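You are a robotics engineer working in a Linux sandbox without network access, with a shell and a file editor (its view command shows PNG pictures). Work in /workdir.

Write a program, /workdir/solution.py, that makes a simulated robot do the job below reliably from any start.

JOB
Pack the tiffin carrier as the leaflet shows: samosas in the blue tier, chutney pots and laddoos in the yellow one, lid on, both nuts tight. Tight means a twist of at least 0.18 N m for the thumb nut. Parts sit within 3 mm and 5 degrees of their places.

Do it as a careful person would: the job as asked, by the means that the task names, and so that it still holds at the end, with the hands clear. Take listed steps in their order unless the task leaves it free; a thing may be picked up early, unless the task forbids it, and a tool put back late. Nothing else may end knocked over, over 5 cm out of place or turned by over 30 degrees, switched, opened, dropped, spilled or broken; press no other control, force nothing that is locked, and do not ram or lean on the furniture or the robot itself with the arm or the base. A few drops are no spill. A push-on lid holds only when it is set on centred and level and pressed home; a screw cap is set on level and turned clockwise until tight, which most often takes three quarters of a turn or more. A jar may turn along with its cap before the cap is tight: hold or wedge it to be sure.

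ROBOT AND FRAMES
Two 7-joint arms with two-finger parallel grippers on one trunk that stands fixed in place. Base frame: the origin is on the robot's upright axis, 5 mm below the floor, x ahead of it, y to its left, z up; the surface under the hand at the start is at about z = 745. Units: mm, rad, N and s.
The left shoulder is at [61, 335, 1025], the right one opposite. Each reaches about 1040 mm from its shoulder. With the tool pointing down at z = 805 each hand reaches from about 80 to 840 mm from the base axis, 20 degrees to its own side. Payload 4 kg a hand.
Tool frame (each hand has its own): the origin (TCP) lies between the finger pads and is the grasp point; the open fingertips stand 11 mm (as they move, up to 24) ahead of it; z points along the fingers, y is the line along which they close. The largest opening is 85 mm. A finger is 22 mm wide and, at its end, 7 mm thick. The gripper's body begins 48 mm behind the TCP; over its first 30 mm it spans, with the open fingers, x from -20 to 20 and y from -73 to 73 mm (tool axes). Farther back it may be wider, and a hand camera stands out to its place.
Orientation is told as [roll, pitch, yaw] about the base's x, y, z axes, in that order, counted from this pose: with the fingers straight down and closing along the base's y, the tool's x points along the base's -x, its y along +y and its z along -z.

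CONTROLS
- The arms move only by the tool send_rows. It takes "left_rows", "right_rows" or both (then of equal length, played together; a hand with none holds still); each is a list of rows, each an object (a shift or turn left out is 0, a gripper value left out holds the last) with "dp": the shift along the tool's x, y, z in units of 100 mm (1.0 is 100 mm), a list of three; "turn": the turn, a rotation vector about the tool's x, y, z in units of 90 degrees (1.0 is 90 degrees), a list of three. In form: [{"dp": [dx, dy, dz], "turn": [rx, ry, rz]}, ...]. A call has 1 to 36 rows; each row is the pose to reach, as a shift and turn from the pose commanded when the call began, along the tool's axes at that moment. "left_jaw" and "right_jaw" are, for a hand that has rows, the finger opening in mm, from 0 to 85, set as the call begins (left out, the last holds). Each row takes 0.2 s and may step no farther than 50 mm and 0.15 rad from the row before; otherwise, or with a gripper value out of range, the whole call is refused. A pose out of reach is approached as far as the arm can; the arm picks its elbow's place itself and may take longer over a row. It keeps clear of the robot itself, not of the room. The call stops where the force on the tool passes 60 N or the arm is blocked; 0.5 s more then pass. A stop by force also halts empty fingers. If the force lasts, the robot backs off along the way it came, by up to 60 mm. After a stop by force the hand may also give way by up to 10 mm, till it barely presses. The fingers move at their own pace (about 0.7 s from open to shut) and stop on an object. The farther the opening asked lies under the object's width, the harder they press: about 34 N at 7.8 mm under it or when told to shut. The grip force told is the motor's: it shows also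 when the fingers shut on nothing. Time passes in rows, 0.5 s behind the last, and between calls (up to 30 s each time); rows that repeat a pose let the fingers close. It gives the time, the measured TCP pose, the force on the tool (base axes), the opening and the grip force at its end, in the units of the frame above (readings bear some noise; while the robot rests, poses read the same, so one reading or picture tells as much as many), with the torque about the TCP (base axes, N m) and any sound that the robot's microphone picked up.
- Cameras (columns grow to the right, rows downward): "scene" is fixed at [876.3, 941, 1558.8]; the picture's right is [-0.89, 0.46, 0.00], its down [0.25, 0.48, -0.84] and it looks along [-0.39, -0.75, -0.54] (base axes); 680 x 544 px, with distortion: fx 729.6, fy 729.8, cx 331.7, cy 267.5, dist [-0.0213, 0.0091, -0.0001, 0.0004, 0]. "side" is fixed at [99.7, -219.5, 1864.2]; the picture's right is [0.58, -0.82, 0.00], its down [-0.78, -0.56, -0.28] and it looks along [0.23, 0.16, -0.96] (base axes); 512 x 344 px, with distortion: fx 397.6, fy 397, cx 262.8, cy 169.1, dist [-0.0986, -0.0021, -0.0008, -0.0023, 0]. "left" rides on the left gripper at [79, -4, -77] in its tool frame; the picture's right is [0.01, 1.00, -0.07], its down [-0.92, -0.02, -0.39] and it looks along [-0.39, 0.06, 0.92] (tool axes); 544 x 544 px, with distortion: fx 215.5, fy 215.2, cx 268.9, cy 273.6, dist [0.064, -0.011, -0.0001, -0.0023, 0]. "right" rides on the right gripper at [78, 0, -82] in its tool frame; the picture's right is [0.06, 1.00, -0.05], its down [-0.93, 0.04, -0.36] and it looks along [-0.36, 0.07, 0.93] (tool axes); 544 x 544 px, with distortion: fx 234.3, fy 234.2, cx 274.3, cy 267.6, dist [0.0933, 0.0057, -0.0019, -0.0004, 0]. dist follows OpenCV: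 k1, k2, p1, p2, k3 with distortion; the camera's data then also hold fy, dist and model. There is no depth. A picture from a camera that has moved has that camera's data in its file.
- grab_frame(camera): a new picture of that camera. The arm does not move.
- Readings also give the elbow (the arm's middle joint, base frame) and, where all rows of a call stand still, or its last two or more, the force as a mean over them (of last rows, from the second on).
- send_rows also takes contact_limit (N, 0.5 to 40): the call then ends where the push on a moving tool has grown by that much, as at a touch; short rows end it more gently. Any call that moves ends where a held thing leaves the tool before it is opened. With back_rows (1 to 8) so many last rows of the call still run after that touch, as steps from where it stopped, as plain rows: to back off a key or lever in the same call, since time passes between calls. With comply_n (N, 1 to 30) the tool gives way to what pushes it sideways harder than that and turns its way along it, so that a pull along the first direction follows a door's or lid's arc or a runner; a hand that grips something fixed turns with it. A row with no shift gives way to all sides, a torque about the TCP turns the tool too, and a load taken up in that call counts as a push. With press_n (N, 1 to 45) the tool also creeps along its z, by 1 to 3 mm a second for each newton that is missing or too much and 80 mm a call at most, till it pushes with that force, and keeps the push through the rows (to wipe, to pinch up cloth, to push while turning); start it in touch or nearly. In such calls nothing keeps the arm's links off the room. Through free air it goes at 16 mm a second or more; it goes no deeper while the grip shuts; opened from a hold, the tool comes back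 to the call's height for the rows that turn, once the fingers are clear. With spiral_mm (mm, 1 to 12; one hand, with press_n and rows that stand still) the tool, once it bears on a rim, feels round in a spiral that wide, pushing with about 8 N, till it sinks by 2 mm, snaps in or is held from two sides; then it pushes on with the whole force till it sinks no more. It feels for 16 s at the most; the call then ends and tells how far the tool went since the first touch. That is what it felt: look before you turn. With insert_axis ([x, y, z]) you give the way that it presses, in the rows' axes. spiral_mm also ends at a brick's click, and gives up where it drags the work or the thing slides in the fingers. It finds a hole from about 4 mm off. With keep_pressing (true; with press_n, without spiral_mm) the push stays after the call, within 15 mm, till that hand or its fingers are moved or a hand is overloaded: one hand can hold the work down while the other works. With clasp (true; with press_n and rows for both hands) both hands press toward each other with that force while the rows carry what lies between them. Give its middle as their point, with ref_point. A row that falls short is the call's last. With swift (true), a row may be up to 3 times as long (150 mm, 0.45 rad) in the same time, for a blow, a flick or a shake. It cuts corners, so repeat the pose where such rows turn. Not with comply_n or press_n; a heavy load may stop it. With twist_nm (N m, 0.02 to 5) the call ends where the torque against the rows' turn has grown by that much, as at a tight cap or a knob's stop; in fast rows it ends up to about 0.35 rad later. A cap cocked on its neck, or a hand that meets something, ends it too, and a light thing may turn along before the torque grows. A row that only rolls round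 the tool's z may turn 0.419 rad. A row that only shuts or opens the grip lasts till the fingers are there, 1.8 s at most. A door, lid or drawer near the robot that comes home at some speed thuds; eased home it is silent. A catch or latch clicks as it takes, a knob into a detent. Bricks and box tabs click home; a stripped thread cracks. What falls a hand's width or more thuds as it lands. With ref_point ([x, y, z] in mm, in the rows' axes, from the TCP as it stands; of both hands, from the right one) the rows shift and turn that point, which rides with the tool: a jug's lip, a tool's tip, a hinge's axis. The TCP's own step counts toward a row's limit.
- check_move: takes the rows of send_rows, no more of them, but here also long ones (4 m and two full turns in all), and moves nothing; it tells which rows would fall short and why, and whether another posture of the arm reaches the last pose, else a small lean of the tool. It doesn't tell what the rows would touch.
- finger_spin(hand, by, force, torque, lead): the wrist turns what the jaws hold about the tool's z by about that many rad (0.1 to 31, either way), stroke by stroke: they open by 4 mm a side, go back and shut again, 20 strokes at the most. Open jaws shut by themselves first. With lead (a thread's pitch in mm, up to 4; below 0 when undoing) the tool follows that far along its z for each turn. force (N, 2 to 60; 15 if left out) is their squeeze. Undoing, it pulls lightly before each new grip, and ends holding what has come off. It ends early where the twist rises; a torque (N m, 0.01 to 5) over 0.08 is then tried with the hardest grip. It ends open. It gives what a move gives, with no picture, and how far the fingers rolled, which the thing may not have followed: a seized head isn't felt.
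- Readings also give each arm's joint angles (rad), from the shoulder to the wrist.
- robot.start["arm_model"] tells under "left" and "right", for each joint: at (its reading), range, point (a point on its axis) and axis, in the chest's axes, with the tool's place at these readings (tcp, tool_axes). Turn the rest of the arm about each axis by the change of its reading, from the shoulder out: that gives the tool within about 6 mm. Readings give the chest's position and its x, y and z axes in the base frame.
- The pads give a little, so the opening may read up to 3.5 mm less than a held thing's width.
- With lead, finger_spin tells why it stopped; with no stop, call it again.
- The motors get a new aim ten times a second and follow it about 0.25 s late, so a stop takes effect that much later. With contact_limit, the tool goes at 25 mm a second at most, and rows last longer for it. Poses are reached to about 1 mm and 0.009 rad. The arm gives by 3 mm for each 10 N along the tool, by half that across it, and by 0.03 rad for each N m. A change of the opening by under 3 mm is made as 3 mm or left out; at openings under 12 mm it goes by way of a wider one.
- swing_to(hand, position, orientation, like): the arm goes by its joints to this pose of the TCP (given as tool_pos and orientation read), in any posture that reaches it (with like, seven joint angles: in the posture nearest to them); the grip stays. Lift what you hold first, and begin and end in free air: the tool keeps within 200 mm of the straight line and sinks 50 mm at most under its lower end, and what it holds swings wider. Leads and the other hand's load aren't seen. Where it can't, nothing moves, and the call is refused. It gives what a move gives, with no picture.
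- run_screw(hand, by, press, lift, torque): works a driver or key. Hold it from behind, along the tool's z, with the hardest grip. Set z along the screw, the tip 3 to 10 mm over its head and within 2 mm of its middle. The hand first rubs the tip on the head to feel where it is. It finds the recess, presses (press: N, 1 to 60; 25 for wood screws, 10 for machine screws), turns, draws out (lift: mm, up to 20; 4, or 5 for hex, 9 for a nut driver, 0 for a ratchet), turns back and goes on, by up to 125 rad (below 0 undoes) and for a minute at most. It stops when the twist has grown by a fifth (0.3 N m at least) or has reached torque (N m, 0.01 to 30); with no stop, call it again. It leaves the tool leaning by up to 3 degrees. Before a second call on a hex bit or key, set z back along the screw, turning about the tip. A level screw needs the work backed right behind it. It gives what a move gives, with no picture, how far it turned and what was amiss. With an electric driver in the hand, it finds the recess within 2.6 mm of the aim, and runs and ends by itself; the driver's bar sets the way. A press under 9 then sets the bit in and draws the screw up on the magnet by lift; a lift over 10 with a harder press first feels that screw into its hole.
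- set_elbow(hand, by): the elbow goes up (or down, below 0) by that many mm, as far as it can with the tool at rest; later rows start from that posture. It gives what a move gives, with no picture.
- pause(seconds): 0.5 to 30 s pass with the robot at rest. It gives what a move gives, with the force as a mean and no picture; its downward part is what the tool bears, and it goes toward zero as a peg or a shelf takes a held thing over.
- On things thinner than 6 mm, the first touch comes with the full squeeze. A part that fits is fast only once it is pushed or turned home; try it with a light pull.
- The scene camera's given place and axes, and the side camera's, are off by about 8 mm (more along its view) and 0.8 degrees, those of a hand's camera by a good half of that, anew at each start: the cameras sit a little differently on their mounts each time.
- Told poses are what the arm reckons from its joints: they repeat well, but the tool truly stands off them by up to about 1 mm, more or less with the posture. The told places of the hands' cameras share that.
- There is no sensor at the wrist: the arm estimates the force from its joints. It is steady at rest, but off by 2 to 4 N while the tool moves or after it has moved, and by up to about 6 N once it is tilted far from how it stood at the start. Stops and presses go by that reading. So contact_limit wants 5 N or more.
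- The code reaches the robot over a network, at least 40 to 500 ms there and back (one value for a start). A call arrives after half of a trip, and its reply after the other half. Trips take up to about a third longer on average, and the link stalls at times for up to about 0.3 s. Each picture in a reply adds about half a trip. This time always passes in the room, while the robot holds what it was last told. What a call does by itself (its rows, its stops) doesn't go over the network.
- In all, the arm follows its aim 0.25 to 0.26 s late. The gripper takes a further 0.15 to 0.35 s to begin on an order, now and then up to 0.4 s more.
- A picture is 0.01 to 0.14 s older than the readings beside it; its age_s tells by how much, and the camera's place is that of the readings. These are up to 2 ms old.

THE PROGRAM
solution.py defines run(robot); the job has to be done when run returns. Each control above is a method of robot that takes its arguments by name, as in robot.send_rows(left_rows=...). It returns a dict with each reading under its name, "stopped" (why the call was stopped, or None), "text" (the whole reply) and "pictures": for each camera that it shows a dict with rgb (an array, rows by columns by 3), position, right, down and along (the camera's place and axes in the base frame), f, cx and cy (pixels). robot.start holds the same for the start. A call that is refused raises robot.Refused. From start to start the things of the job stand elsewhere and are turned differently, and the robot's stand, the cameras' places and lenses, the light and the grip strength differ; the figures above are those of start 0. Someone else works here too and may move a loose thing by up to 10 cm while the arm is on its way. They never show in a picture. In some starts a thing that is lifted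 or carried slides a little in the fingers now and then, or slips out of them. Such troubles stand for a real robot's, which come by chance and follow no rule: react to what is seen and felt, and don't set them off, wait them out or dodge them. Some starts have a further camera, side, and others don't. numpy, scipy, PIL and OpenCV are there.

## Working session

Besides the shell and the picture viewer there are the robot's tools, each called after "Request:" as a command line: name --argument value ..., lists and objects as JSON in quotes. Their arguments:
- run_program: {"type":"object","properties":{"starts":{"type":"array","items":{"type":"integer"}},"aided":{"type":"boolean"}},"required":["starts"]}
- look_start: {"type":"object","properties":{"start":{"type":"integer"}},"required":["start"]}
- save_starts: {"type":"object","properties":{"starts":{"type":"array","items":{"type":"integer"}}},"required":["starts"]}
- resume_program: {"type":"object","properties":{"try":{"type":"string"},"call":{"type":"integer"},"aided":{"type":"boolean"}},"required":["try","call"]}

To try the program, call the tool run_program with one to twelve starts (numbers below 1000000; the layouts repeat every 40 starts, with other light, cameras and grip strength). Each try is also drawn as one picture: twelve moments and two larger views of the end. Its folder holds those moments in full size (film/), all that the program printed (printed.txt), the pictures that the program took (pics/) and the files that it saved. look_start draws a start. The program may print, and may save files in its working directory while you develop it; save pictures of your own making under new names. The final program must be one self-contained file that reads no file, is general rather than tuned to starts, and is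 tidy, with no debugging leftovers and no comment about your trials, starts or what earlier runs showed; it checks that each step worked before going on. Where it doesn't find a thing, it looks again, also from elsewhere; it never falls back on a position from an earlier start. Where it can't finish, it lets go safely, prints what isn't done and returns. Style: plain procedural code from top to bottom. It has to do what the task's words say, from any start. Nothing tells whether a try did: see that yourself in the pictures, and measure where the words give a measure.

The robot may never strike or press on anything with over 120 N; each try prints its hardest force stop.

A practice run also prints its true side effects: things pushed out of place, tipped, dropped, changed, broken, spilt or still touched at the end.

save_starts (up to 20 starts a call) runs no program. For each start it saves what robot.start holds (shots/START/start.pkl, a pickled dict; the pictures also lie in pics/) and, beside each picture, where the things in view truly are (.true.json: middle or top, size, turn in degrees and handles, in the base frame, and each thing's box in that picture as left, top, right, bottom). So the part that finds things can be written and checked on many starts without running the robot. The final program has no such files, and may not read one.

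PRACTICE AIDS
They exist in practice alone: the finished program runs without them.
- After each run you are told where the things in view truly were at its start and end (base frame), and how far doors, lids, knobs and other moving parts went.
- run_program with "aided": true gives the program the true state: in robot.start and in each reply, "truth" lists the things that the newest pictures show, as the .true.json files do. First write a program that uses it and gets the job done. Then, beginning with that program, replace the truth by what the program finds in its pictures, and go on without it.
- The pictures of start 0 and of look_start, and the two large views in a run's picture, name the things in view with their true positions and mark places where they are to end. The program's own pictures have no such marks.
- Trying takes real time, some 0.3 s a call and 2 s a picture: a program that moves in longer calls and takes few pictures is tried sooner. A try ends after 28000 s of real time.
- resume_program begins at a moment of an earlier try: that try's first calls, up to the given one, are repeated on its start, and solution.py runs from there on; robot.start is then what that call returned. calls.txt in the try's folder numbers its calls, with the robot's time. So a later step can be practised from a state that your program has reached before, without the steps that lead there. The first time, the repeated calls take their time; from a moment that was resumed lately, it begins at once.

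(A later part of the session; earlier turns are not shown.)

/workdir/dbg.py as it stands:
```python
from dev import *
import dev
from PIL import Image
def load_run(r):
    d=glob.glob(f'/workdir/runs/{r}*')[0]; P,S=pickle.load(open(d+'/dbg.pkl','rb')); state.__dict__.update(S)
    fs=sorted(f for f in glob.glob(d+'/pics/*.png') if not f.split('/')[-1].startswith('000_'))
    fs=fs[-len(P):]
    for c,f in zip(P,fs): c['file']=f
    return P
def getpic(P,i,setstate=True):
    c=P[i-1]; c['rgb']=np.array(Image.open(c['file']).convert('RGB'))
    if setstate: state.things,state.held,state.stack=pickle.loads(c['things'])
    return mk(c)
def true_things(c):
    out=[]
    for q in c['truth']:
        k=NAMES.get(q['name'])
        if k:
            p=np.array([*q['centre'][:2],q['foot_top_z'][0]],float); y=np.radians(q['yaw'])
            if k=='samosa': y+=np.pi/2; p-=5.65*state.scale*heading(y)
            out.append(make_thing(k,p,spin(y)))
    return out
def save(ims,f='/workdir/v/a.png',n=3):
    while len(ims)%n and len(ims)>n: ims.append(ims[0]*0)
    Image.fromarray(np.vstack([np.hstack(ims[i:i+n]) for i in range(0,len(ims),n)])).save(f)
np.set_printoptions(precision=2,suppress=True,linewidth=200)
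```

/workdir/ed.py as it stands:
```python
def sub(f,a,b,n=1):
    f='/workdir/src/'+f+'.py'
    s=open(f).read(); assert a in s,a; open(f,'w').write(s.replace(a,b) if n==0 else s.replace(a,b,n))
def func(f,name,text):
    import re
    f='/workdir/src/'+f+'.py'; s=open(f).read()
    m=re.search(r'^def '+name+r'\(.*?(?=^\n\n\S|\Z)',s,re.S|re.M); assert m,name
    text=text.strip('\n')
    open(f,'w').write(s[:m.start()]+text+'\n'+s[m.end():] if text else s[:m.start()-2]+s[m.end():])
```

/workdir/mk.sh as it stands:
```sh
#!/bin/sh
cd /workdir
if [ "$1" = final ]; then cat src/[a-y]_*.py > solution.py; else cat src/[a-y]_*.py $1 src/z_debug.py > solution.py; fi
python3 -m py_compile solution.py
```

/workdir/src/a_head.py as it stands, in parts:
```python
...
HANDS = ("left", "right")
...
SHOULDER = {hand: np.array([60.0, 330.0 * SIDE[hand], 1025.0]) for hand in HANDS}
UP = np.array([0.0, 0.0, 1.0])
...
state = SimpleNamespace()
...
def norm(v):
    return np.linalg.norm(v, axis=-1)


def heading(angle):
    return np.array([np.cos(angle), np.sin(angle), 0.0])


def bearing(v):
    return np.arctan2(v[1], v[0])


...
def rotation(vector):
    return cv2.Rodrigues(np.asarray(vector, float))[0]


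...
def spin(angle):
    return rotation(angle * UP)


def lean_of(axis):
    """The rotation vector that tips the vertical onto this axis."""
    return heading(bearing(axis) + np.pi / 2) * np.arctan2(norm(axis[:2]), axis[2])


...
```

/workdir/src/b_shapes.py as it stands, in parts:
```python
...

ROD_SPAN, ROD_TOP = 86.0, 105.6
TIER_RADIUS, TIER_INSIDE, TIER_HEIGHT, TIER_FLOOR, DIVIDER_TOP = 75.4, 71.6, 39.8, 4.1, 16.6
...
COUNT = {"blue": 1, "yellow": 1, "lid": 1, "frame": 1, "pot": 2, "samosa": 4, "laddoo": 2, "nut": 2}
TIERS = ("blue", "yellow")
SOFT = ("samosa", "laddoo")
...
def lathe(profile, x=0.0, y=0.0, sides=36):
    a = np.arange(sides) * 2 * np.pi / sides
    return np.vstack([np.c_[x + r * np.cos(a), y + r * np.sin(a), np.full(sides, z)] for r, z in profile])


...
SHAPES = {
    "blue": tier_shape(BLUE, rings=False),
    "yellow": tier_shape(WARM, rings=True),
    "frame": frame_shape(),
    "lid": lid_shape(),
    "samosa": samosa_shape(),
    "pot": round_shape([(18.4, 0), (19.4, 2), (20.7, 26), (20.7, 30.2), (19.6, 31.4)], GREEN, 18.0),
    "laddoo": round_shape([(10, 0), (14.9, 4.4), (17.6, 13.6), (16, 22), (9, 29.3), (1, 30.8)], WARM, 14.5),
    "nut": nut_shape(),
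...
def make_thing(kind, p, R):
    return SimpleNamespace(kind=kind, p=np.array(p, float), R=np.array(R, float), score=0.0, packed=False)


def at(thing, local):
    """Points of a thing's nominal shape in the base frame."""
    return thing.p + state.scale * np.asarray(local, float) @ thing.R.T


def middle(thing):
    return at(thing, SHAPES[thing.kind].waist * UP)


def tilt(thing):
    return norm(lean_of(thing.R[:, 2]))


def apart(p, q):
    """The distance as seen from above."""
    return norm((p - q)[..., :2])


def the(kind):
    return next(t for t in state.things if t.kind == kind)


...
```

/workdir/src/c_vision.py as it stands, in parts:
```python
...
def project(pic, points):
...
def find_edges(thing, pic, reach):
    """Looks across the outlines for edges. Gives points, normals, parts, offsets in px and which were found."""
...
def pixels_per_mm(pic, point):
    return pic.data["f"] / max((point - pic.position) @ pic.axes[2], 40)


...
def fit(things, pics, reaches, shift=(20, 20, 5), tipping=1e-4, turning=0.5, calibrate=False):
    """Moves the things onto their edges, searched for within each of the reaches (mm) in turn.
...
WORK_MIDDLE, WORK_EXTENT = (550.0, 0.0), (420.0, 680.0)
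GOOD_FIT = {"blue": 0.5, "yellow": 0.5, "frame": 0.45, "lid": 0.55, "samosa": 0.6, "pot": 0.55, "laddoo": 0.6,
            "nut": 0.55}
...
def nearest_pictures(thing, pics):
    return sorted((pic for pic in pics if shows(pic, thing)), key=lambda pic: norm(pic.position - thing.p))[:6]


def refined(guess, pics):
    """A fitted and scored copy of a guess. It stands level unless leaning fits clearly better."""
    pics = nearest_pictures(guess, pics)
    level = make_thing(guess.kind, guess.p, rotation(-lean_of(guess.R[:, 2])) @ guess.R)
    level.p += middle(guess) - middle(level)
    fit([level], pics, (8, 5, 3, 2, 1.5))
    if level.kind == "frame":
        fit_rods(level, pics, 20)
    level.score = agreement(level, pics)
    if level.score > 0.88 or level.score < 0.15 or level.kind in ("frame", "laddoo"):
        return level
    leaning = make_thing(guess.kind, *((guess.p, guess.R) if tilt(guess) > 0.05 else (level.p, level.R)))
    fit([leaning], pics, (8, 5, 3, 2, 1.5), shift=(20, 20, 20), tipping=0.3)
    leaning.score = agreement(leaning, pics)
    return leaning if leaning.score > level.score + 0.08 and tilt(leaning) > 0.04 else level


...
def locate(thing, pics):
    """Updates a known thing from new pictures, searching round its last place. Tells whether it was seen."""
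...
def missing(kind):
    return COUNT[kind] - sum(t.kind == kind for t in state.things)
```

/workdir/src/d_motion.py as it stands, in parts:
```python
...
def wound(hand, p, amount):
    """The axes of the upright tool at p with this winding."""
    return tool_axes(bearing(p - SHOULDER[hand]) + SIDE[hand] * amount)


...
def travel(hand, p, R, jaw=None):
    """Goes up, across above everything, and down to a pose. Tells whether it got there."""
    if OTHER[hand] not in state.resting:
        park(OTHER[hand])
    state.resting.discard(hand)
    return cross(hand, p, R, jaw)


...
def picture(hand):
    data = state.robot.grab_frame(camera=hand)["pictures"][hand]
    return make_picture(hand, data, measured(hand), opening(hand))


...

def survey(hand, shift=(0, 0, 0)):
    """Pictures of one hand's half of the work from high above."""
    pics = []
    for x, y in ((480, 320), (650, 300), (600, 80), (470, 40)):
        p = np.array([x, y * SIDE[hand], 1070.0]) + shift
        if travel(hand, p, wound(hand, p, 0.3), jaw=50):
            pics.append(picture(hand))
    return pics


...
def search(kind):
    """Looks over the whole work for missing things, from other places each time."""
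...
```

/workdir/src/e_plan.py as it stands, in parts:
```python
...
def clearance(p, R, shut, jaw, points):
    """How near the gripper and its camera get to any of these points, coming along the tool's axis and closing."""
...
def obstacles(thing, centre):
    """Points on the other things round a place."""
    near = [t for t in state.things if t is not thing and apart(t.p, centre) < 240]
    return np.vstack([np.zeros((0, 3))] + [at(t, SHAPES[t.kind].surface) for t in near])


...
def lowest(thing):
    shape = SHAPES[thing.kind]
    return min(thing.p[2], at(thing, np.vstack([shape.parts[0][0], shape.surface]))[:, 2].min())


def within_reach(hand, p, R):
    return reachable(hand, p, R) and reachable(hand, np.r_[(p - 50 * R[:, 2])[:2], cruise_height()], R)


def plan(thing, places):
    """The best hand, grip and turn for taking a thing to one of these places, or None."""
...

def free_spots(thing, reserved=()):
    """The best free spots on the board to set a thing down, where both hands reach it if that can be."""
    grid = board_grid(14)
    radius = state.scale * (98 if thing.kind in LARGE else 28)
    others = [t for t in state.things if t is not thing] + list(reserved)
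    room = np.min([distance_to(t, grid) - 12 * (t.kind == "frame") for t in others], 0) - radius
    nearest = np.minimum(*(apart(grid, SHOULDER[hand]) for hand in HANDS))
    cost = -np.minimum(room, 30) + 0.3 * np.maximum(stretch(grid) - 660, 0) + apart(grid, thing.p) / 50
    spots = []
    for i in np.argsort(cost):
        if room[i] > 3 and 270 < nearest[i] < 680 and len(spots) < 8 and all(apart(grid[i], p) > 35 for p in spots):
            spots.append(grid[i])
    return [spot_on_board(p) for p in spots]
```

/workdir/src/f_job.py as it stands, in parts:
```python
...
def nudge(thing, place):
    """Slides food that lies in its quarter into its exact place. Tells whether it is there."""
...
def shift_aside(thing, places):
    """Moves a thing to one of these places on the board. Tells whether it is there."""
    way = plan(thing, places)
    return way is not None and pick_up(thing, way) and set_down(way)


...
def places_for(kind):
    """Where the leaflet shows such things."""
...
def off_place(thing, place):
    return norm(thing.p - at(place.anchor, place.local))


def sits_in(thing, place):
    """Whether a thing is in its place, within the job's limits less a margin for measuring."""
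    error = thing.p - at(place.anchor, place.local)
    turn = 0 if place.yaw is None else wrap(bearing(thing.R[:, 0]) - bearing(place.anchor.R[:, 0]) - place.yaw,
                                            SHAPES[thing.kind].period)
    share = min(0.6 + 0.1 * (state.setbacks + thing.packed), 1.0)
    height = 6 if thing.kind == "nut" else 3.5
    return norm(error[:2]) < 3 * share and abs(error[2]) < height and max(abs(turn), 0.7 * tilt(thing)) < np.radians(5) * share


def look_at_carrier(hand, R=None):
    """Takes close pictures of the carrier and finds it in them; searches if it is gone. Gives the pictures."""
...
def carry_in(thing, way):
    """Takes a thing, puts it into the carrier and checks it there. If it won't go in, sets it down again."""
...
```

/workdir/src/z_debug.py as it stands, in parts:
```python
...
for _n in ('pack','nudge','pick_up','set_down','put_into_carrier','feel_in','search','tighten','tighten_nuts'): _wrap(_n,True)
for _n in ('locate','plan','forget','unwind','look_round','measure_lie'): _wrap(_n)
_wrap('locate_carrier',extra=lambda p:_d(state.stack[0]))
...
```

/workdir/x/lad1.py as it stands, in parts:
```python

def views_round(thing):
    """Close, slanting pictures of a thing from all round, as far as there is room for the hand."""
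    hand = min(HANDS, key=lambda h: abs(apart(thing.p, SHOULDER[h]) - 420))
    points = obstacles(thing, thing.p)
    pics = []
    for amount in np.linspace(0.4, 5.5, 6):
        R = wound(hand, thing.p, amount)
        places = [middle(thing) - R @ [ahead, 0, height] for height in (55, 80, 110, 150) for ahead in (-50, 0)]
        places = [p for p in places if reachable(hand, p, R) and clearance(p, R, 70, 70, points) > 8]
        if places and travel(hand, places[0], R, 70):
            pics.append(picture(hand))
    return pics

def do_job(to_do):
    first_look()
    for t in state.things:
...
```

View /workdir/v/a.png

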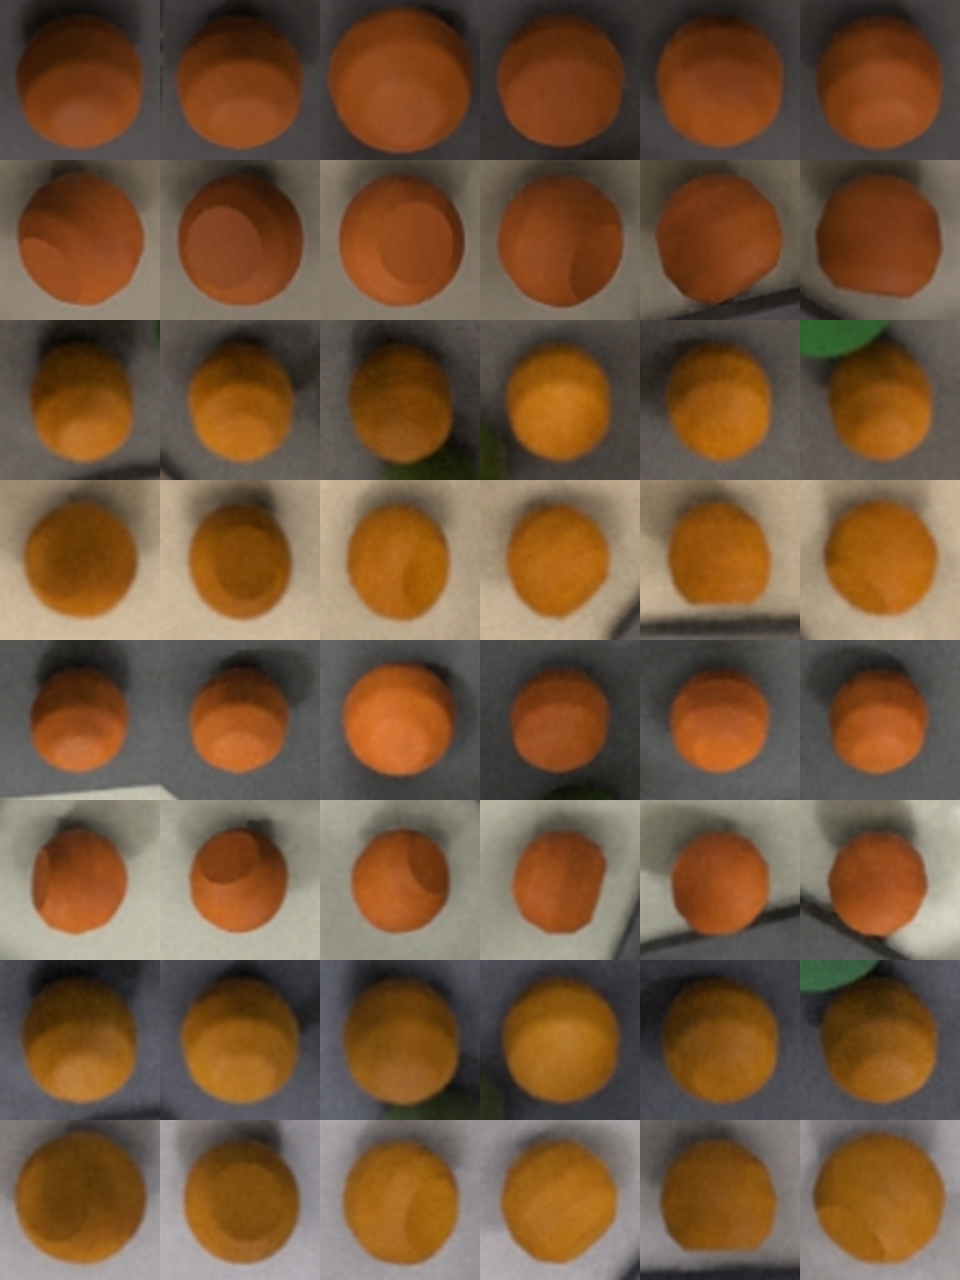

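```bash
cd /workdir && cat > lie2.py <<'E'
import sys,time
from dbg import *
def outline_misfit(thing, pics):
    errors = []
    for pic in pics:
        _, normals, _, offsets, found = find_edges(thing, pic, 3.5 * pixels_per_mm(pic, thing.p))
        if found.sum() > 25:
            terms = np.c_[normals[found], np.ones(found.sum())]
            rest = offsets[found] - terms @ np.linalg.lstsq(terms, offsets[found], rcond=None)[0]
            errors.append(np.abs(rest).mean() / pixels_per_mm(pic, thing.p))
    return np.mean(errors or [1.0])
TILTS=(0,41,74,101,139,170)
def lie(t,pics):
    out=[]
    for a in np.radians(TILTS):
        G=[]
        for b in np.linspace(0,2*np.pi,int(1+24*np.sin(a)),endpoint=False):
            g=make_thing('laddoo',t.p,rotation(a*heading(b))); g.p+=middle(t)-middle(g); G.append(g)
        g=min(G,key=lambda g:outline_misfit(g,pics))
        G=[]
        for b in np.linspace(-.15,.15,11):
            h=make_thing('laddoo',t.p,spin(b)@g.R); h.p+=middle(t)-middle(h); G.append(h)
        g=min(G,key=lambda g:outline_misfit(g,pics))
        out.append((outline_misfit(g,pics),g))
    return out
if __name__=='__main__':
 for r in ('027_start2','027_start6','027_start42','027_start46'):
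    P=load_run(r); state.held=None
    for t in [t for t in state.things if t.kind=='laddoo']:
        pics=[getpic(P,i,False) for i in range(t.views[0]+1,t.views[1]+1)]
        q=min([q for q in P[t.views[1]-1]['truth'] if q['name']=='laddoo'],key=lambda q:apart(np.array(q['centre']),t.p))
        locate(t,pics); t0=time.time()
        for ps in (pics,pics[::2],pics[1::2],nearest_pictures(t,[getpic(P,i,False) for i in range(1,19)])):
            o=lie(t,ps); k=np.argmin([m for m,g in o])
            print(r,q['tilt'],'%.1f'%(t.p[2]-state.board),np.array([m for m,g in o]),TILTS[k],'%.0f'%np.degrees(bearing(o[k][1].R[:,2])),'%.1f'%(time.time()-t0))
E
./mk.sh; cat dev.py | head -20; python3 lie2.py
```

```text
from data import *
import time,sys
from mont import mont
for f in sorted(glob.glob('/workdir/src/[a-y]_*.py')): exec(compile(open(f).read(),f,'exec'))
NAMES={'tiffin frame':'frame','blue tier':'blue','yellow tier':'yellow','samosa':'samosa','chutney pot':'pot','laddoo':'laddoo','tiffin lid':'lid','thumb nut':'nut'}
def reset():
    state.__dict__.update(white={},correction={h:np.zeros((4,3)) for h in HANDS},scale=1.02,board=750.,things=[],held=None)
def mk(c):
    p=make_picture(c['hand'],c,c['tool'],c['jaw']); p.name=c.get('name'); return p
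def err(t,T):
    H={'frame':105.6,'lid':39}.get(t.kind,SHAPES[t.kind].height)
    c=at(t,[5.6 if t.kind=='samosa' else 0,0,H/2]); best=None
    for q in T:
        if NAMES.get(q['name'])!=t.kind: continue
        cc=np.array(q['centre'],float); y=np.radians(q['yaw']); c=at(t,[0,0,H/2])
        if t.kind=='samosa': y+=np.pi/2; cc-=5.65*state.scale*heading(y)
        per=SHAPES[t.kind].period
        e=np.r_[c-cc,np.degrees(wrap(bearing(t.R[:,0])-y,per)) if per else 0,np.degrees(tilt(t)),q['tilt']]
        if best is None or norm(e[:3])<norm(best[:3]): best=e
    return best if best is not None else np.full(6,999.)
027_start2 0 0.4 [0.17 0.25 0.27 0.27 0.29 0.21] 0 0 0.8
027_start2 0 0.4 [0.18 0.22 0.25 0.24 0.26 0.21] 0 0 1.0
027_start2 0 0.4 [0.16 0.23 0.24 0.25 0.28 0.2 ] 0 0 1.3
027_start2 0 0.4 [0.17 0.24 0.24 0.3  0.24 0.19] 0 0 1.7
027_start2 140 -3.9 [0.38 0.27 0.39 0.37 0.15 0.34] 139 114 0.8
027_start2 140 -3.9 [0.35 0.26 0.3  0.34 0.15 0.32] 139 114 1.0
027_start2 140 -3.9 [0.4  0.28 0.32 0.34 0.15 0.34] 139 116 1.3
027_start2 140 -3.9 [0.26 0.18 0.27 0.28 0.2  0.24] 41 -68 1.9
027_start6 0 0.2 [0.27 0.34 0.33 0.31 0.4  0.26] 170 54 0.7
027_start6 0 0.2 [0.25 0.3  0.31 0.3  0.35 0.24] 170 49 1.0
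027_start6 0 0.2 [0.27 0.28 0.31 0.31 0.37 0.27] 170 45 1.2
027_start6 0 0.2 [0.28 0.29 0.34 0.34 0.29 0.31] 0 0 1.6
027_start6 139 -4.6 [0.36 0.33 0.38 0.34 0.19 0.3 ] 139 99 0.7
027_start6 139 -4.6 [0.35 0.3  0.31 0.3  0.2  0.28] 139 99 0.9
027_start6 139 -4.6 [0.35 0.28 0.31 0.33 0.19 0.3 ] 139 99 1.1
027_start6 139 -4.6 [0.31 0.29 0.27 0.27 0.24 0.29] 139 97 1.3
027_start42 0 0.2 [0.21 0.27 0.29 0.28 0.31 0.23] 0 0 0.7
027_start42 0 0.2 [0.21 0.25 0.25 0.27 0.26 0.2 ] 170 -11 1.0
027_start42 0 0.2 [0.22 0.25 0.26 0.26 0.32 0.23] 0 0 1.2
027_start42 0 0.2 [0.19 0.26 0.27 0.32 0.27 0.24] 0 0 1.6
027_start42 103 -4.6 [0.37 0.36 0.31 0.2  0.41 0.3 ] 101 88 0.7
027_start42 103 -4.6 [0.3  0.27 0.25 0.18 0.3  0.22] 101 88 0.9
027_start42 103 -4.6 [0.42 0.41 0.38 0.23 0.39 0.33] 101 90 1.1
027_start42 103 -4.6 [0.32 0.28 0.33 0.24 0.3  0.3 ] 101 88 1.5
027_start46 0 0.1 [0.22 0.31 0.3  0.3  0.36 0.25] 0 0 0.7
027_start46 0 0.1 [0.22 0.28 0.29 0.27 0.31 0.24] 0 0 1.0
027_start46 0 0.1 [0.22 0.25 0.29 0.29 0.34 0.24] 0 0 1.2
027_start46 0 0.1 [0.27 0.31 0.3  0.39 0.28 0.27] 0 0 1.6
027_start46 139 -4.9 [0.36 0.3  0.38 0.32 0.18 0.29] 139 97 0.7
027_start46 139 -4.9 [0.37 0.34 0.3  0.32 0.2  0.28] 139 97 0.9
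027_start46 139 -4.9 [0.34 0.25 0.29 0.31 0.17 0.27] 139 97 1.1
027_start46 139 -4.9 [0.3  0.23 0.29 0.32 0.24 0.28] 41 -47 1.3
```

```bash
cd /workdir && cat > lie3.py <<'E'
from lie2 import *
from scipy.optimize import least_squares
D=[]
for r in ('027_start2','027_start6','027_start42','027_start46'):
    P=load_run(r); state.held=None
    for t in [t for t in state.things if t.kind=='laddoo']:
        pics=[getpic(P,i,False) for i in range(t.views[0]+1,t.views[1]+1)]
        q=min([q for q in P[t.views[1]-1]['truth'] if q['name']=='laddoo'],key=lambda q:apart(np.array(q['centre']),t.p))
        locate(t,pics); o=lie(t,pics); g=o[np.argmin(np.abs(np.array(TILTS)-q['tilt']))][1]
        fit([g],pics,(2,1.5,1,1),tipping=0.05 if q['tilt'] else 1e-4); print(q['tilt'],np.degrees(tilt(g)),lowest(g)-state.board)
        E=[]
        for pic in pics:
            pts,n,_,off,f=find_edges(g,pic,3); E.append((pic,(project(pic,pts)+n*off[:,None])[f],n[f],pixels_per_mm(pic,g.p)))
        D.append((g,state.scale,E))
A=heading(0)[:2]; dirs=np.array([heading(a)[:2] for a in np.linspace(0,2*np.pi,180,endpoint=False)])
def res(x,split=False):
    prof=[(x[0],x[1]),(x[2],x[3]),(17.6,13.6),(x[4],x[5]),(x[6],x[7]),(x[8],x[9])]; L=lathe(prof); out=[]
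    for g,s,E in D:
        state.scale=s; W=at(g,L); oo=[]
        for pic,e,n,k in E:
            d=(e@dirs.T-(project(pic,W)@dirs.T).max(0)).max(1)/k
            T=np.c_[n,np.ones(len(n))]; oo.append(d-T@np.linalg.lstsq(T,d,rcond=None)[0])
        out.append(np.concatenate(oo))
    return out if split else np.r_[np.concatenate(out),0.2*(x-x0)]
x0=np.array([10,0,14.9,4.4,16,22,9,29.3,1,30.8])
print([np.abs(r).mean().round(2) for r in res(x0,True)])
x=least_squares(res,x0,loss='soft_l1',f_scale=0.2,diff_step=None,max_nfev=30).x; print(x)
print([np.abs(r).mean().round(2) for r in res(x,True)])
E
python3 lie3.py
```

```text
0 1.7029785204439896e-05 0.38797055134739367
140 138.94826141480178 -7.392715568236099
0 9.098129890116964e-06 0.20498673212557605
139 138.08068370884087 -7.910770798378962
0 1.566837533927329e-06 0.16602423726624238
103 102.21282375016628 -8.011397550886386
0 1.4083863456466771e-05 0.10556032986789887
139 137.8990568313876 -8.122366846798514
[np.float64(0.18), np.float64(0.15), np.float64(0.27), np.float64(0.2), np.float64(0.22), np.float64(0.21), np.float64(0.22), np.float64(0.18)]
[10.26  0.76 15.12  5.39 15.3  23.47  8.5  29.97  4.56 30.97]
[np.float64(0.13), np.float64(0.12), np.float64(0.22), np.float64(0.16), np.float64(0.16), np.float64(0.17), np.float64(0.17), np.float64(0.15)]
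```

```bash
cd /workdir && python3 - <<'E'
from ed import *
sub('b_shapes',"[(10, 0), (14.9, 4.4), (17.6, 13.6), (16, 22), (9, 29.3), (1, 30.8)]","[(9.7, 0), (15.1, 5.2), (17.6, 13.6), (15.4, 23.2), (8.5, 29.7), (2, 30.9)]")
sub('b_shapes',"ROD_SPAN, ROD_TOP = 86.0, 105.6","BOARD_THICKNESS = 8.0\nROD_SPAN, ROD_TOP = 86.0, 105.6")
sub('c_vision','''    """A fitted and scored copy of a guess. It stands level unless leaning fits clearly better."""
    pics = nearest_pictures(guess, pics)
    level = make_thing(guess.kind, guess.p, rotation(-lean_of(guess.R[:, 2])) @ guess.R)
    level.p += middle(guess) - middle(level)
''','''    """A fitted and scored copy of a guess. It stands level unless leaning fits clearly better; a laddoo keeps its lie."""
    pics = nearest_pictures(guess, pics)
    level = turned(guess, -lean_of(guess.R[:, 2]) * (guess.kind != "laddoo"))
''')
sub('b_shapes','''def tilt(thing):
''','''def turned(thing, vector):
    """A copy of a thing, turned about its middle."""
    copy = make_thing(thing.kind, thing.p, rotation(vector) @ thing.R)
    copy.p += middle(thing) - middle(copy)
    return copy


def lowest(thing):
    shape = SHAPES[thing.kind]
    return min(thing.p[2], at(thing, np.vstack([shape.parts[0][0], shape.surface]))[:, 2].min())


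def tilt(thing):
''')
func('e_plan','lowest','')
open('src/c_vision.py','a').write('''

# ---------------------------------------------------------------- how a laddoo lies

LADDOO_RESTS = np.radians([0, 43, 74, 102, 138, 170])


def off_floor(thing):
    """How far a thing's lowest point is from the nearest surface that could bear it."""
    floors = [at(t, TIER_FLOOR * UP)[2] for t in state.things if t.kind in TIERS and apart(t.p, thing.p) < TIER_INSIDE]
    return min(abs(lowest(thing) - z) for z in floors or (state.board, state.board - BOARD_THICKNESS))


def outline_misfit(thing, pics):
    """How far the edges stray from a thing's outline, in mm, whatever its place and size in each picture."""
    errors = []
    for pic in pics:
        scale = pixels_per_mm(pic, thing.p)
        _, normals, _, offsets, found = find_edges(thing, pic, 3.5 * scale)
        if found.sum() > 25:
            terms = np.c_[normals[found], np.ones(found.sum())]
            errors.append(np.abs(offsets[found] - terms @ np.linalg.pinv(terms) @ offsets[found]).mean() / scale)
    return np.mean(errors or [1.0])


def find_lie(laddoo, pics):
    """Tells from its outlines on which of its faces a laddoo rests, and where its top points."""
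    upright = turned(laddoo, -lean_of(laddoo.R[:, 2]))
    options = []
    for angle in LADDOO_RESTS:
        ways = np.linspace(0, 2 * np.pi, int(1 + 24 * np.sin(angle)), endpoint=False)
        best = min((turned(upright, angle * heading(a)) for a in ways), key=lambda t: outline_misfit(t, pics))
        best = min((turned(best, a * UP) for a in np.linspace(-0.15, 0.15, 11)), key=lambda t: outline_misfit(t, pics))
        fit([best], pics, (3, 2, 1.5))
        options.append(best)
    best = min(options, key=lambda t: outline_misfit(t, pics) + 0.025 * min(off_floor(t), 3))
    laddoo.p, laddoo.R = best.p, best.R
''')
sub('c_vision','"laddoo": 0.6,','"laddoo": 0.55,')
E
cat > lie4.py <<'E'
from dbg import *
src=open('src/c_vision.py').read(); src=src[src.index('def find_lie'):].replace("    laddoo.p, laddoo.R =","    print(np.array([outline_misfit(t,pics) for t in options]),np.array([off_floor(t) for t in options]).round(1),end=' ')\n    laddoo.p, laddoo.R ="); exec(src)
for r in ('027_start2','027_start6','027_start42','027_start46'):
    P=load_run(r); state.held=None
    for t in [t for t in state.things if t.kind=='laddoo']:
        pics=[getpic(P,i,False) for i in range(t.views[0]+1,t.views[1]+1)]
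        q=min([q for q in P[t.views[1]-1]['truth'] if q['name']=='laddoo'],key=lambda q:apart(np.array(q['centre']),t.p))
        locate(t,pics); s=t.score; find_lie(t,pics); locate(t,pics)
        print(q['tilt'],'%.0f %.2f %.2f'%(np.degrees(tilt(t)),s,t.score))
E
python3 lie4.py; grep -h "inspect.*laddoo" runs/019*/log.txt | cut -c1-150
```

```text
[0.14 0.25 0.26 0.26 0.27 0.2 ] [0.2 2.7 2.8 2.6 2.6 2.2] 0 0 0.94 0.94
[0.38 0.27 0.37 0.36 0.14 0.32] [3.9 0.8 0.8 1.  0.8 1.4] 140 138 0.84 0.96
[0.25 0.34 0.33 0.3  0.38 0.26] [0.1 2.8 2.9 2.9 2.8 2.5] 0 0 0.91 0.90
[0.36 0.32 0.38 0.34 0.17 0.33] [3.2 0.5 0.4 0.5 0.3 0.8] 139 138 0.74 0.87
[0.17 0.27 0.3  0.27 0.3  0.22] [0.1 2.8 3.  2.9 2.8 2.5] 0 0 0.94 0.94
[0.36 0.36 0.3  0.19 0.37 0.3 ] [3.2 0.3 0.1 0.2 0.3 0.8] 103 102 0.85 0.93
[0.2  0.31 0.29 0.3  0.35 0.24] [0.1 2.9 3.  3.  2.9 2.5] 0 0 0.93 0.92
[0.37 0.29 0.38 0.35 0.16 0.33] [3.  0.1 0.2 0.2 0.1 0.5] 139 138 0.80 0.94
524 730 p117   inspect left laddoo = None [-1.1 -0.3 -1.1]P REL aim[ 0.6  0.1 -0.1] fall[0.6 0.2 1.2]
558 777 p126   inspect left laddoo = None [-1.3 -0.5 -1.3]P [-1.3  0.5 -1.4]P REL aim[ 0.7 -0.5 -0.9] fall[0.6 0.  2.4]
403 680 p102   inspect left laddoo = None [ 0.3 -0.4 -0.8]P REL aim[-0.2  0.2 -0.6] fall[-0.1  0.2  1.4]
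445 747 p111   inspect left laddoo = None [ 0.4 -0.2 -0.7]P [-0.2 -0.6 -0.7]P REL aim[-0.1  0.1  0.5] fall[ 0.3 -0.7  0.2]
421 656 p117   inspect left laddoo = None [-0.2 -0.1  0.1]P REL aim[-0.5 -0.2 -0.9] fall[0.7 0.3 0.8]
482 751 p133   inspect left laddoo = None [ 0.2  0.1 -0.7]P [-0.1 -0.8 -1.3]P REL aim[-0.4  0.1 -0.6] fall[0.5 0.8 1.9]
```

```bash
cd /workdir && python3 - <<'E'
from ed import *
sub('c_vision','''How far a thing's lowest point is from the nearest surface that could bear it.''','''How high a thing's lowest point is over the nearest surface that could bear it.''')
sub('c_vision','''    return min(abs(lowest(thing) - z) for z in floors or (state.board, state.board - BOARD_THICKNESS))''','''    return min((lowest(thing) - z for z in floors or (state.board, state.board - BOARD_THICKNESS)), key=abs)''')
sub('c_vision',"min(off_floor(t), 3)","min(abs(off_floor(t)), 3)")
sub('d_motion','''def survey(hand,''','''def views_round(thing):
    """Close, slanting pictures of a thing from all round, as far as there is room for the hand."""
    hand = min(HANDS, key=lambda h: abs(apart(thing.p, SHOULDER[h]) - 420))
    points = obstacles(thing, thing.p)
    pics = []
    for amount in np.linspace(0.4, 5.5, 6):
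        R = wound(hand, thing.p, amount)
        places = [middle(thing) - R @ [ahead, 0, height] for height in (65, 85, 110, 150) for ahead in (-50, 0, 80)]
        places = [p for p in places if within_reach(hand, p, R) and clearance(p, R, 70, 70, points) > 8]
        if places and travel(hand, places[0], R, 70):
            pics.append(picture(hand))
    return pics


def survey(hand,''')
sub('f_job','''    height = 6 if thing.kind == "nut" else 3.5
    return norm(error[:2]) < 3 * share and abs(error[2]) < height and max(abs(turn), 0.7 * tilt(thing)) < np.radians(5) * share
''','''    low, high = {"nut": (-9, 6), "laddoo": (-3.5, 2.4 * share)}.get(thing.kind, (-3.5, 3.5))
    angle = max(abs(turn), 0.7 * tilt(thing))
    return norm(error[:2]) < 3 * share and low < error[2] < high and angle < np.radians(5) * share
''')
func('f_job','pack','''
def check_lie(laddoo):
    """Looks closely at a laddoo that may not stand on its flat side: lying on any other, it stands higher."""
    if tilt(laddoo) > 0.05 or not -2.5 < off_floor(laddoo) < 1.3:
        pics = views_round(laddoo)
        if locate(laddoo, pics):
            find_lie(laddoo, pics)


def pack(kind):
    """Puts all things of a kind into their places. Tells whether they are there."""
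    state.setbacks = 0
    dead_ends = []
    for _ in range(4 * COUNT[kind] + 12):
        if state.carrier_lost:
            look_at_carrier(min(HANDS, key=lambda h: apart(SHOULDER[h], the("frame").p)))
        packed = [t for t in state.things if t.kind == kind and t.packed]
        loose = [t for t in state.things if t.kind == kind and not t.packed]
        if len(packed) == COUNT[kind]:
            return True
        if not loose:
            if not search(kind) and missing(kind) + len(packed) == COUNT[kind]:
                return False
            continue
        loose.sort(key=lambda t: apart(t.p, the("frame").p))
        done = advance(loose[state.setbacks // 4 % len(loose)], dead_ends)
        state.setbacks = 0 if done else state.setbacks + 1
    return False


def advance(thing, dead_ends):
    """Packs a thing, or else sets it down nearer upright or within better reach. Tells whether that worked."""
    if thing.kind == "laddoo":
        check_lie(thing)
    others = [t for t in state.things if t.kind == thing.kind and t is not thing]
    places = [place for place in places_for(thing.kind) if all(off_place(t, place) > 25 for t in others)]
    nearest = min(places, key=lambda place: off_place(thing, place))
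    if thing.kind in SOFT and off_place(thing, nearest) < 9 and tilt(thing) < 0.5:
        return nudge(thing, nearest)
    if tilt(thing) < 0.08:
        way = plan(thing, places)
        if way is not None:
            return carry_in(thing, way)
        dead_ends.append(thing.p)
    return shift_aside(thing, free_spots(thing, avoid=dead_ends))
''')
sub('e_plan','def free_spots(thing, reserved=()):','def free_spots(thing, reserved=(), avoid=()):')
sub('e_plan','''and len(spots) < 8 and all(apart(grid[i], p) > 35 for p in spots):''','''and len(spots) < 8 and all(apart(grid[i], p) > 35 for p in [*spots, *avoid]):''')
sub('z_debug',"'measure_lie'","'find_lie'")
E
./mk.sh
```

```text
(no output)
```

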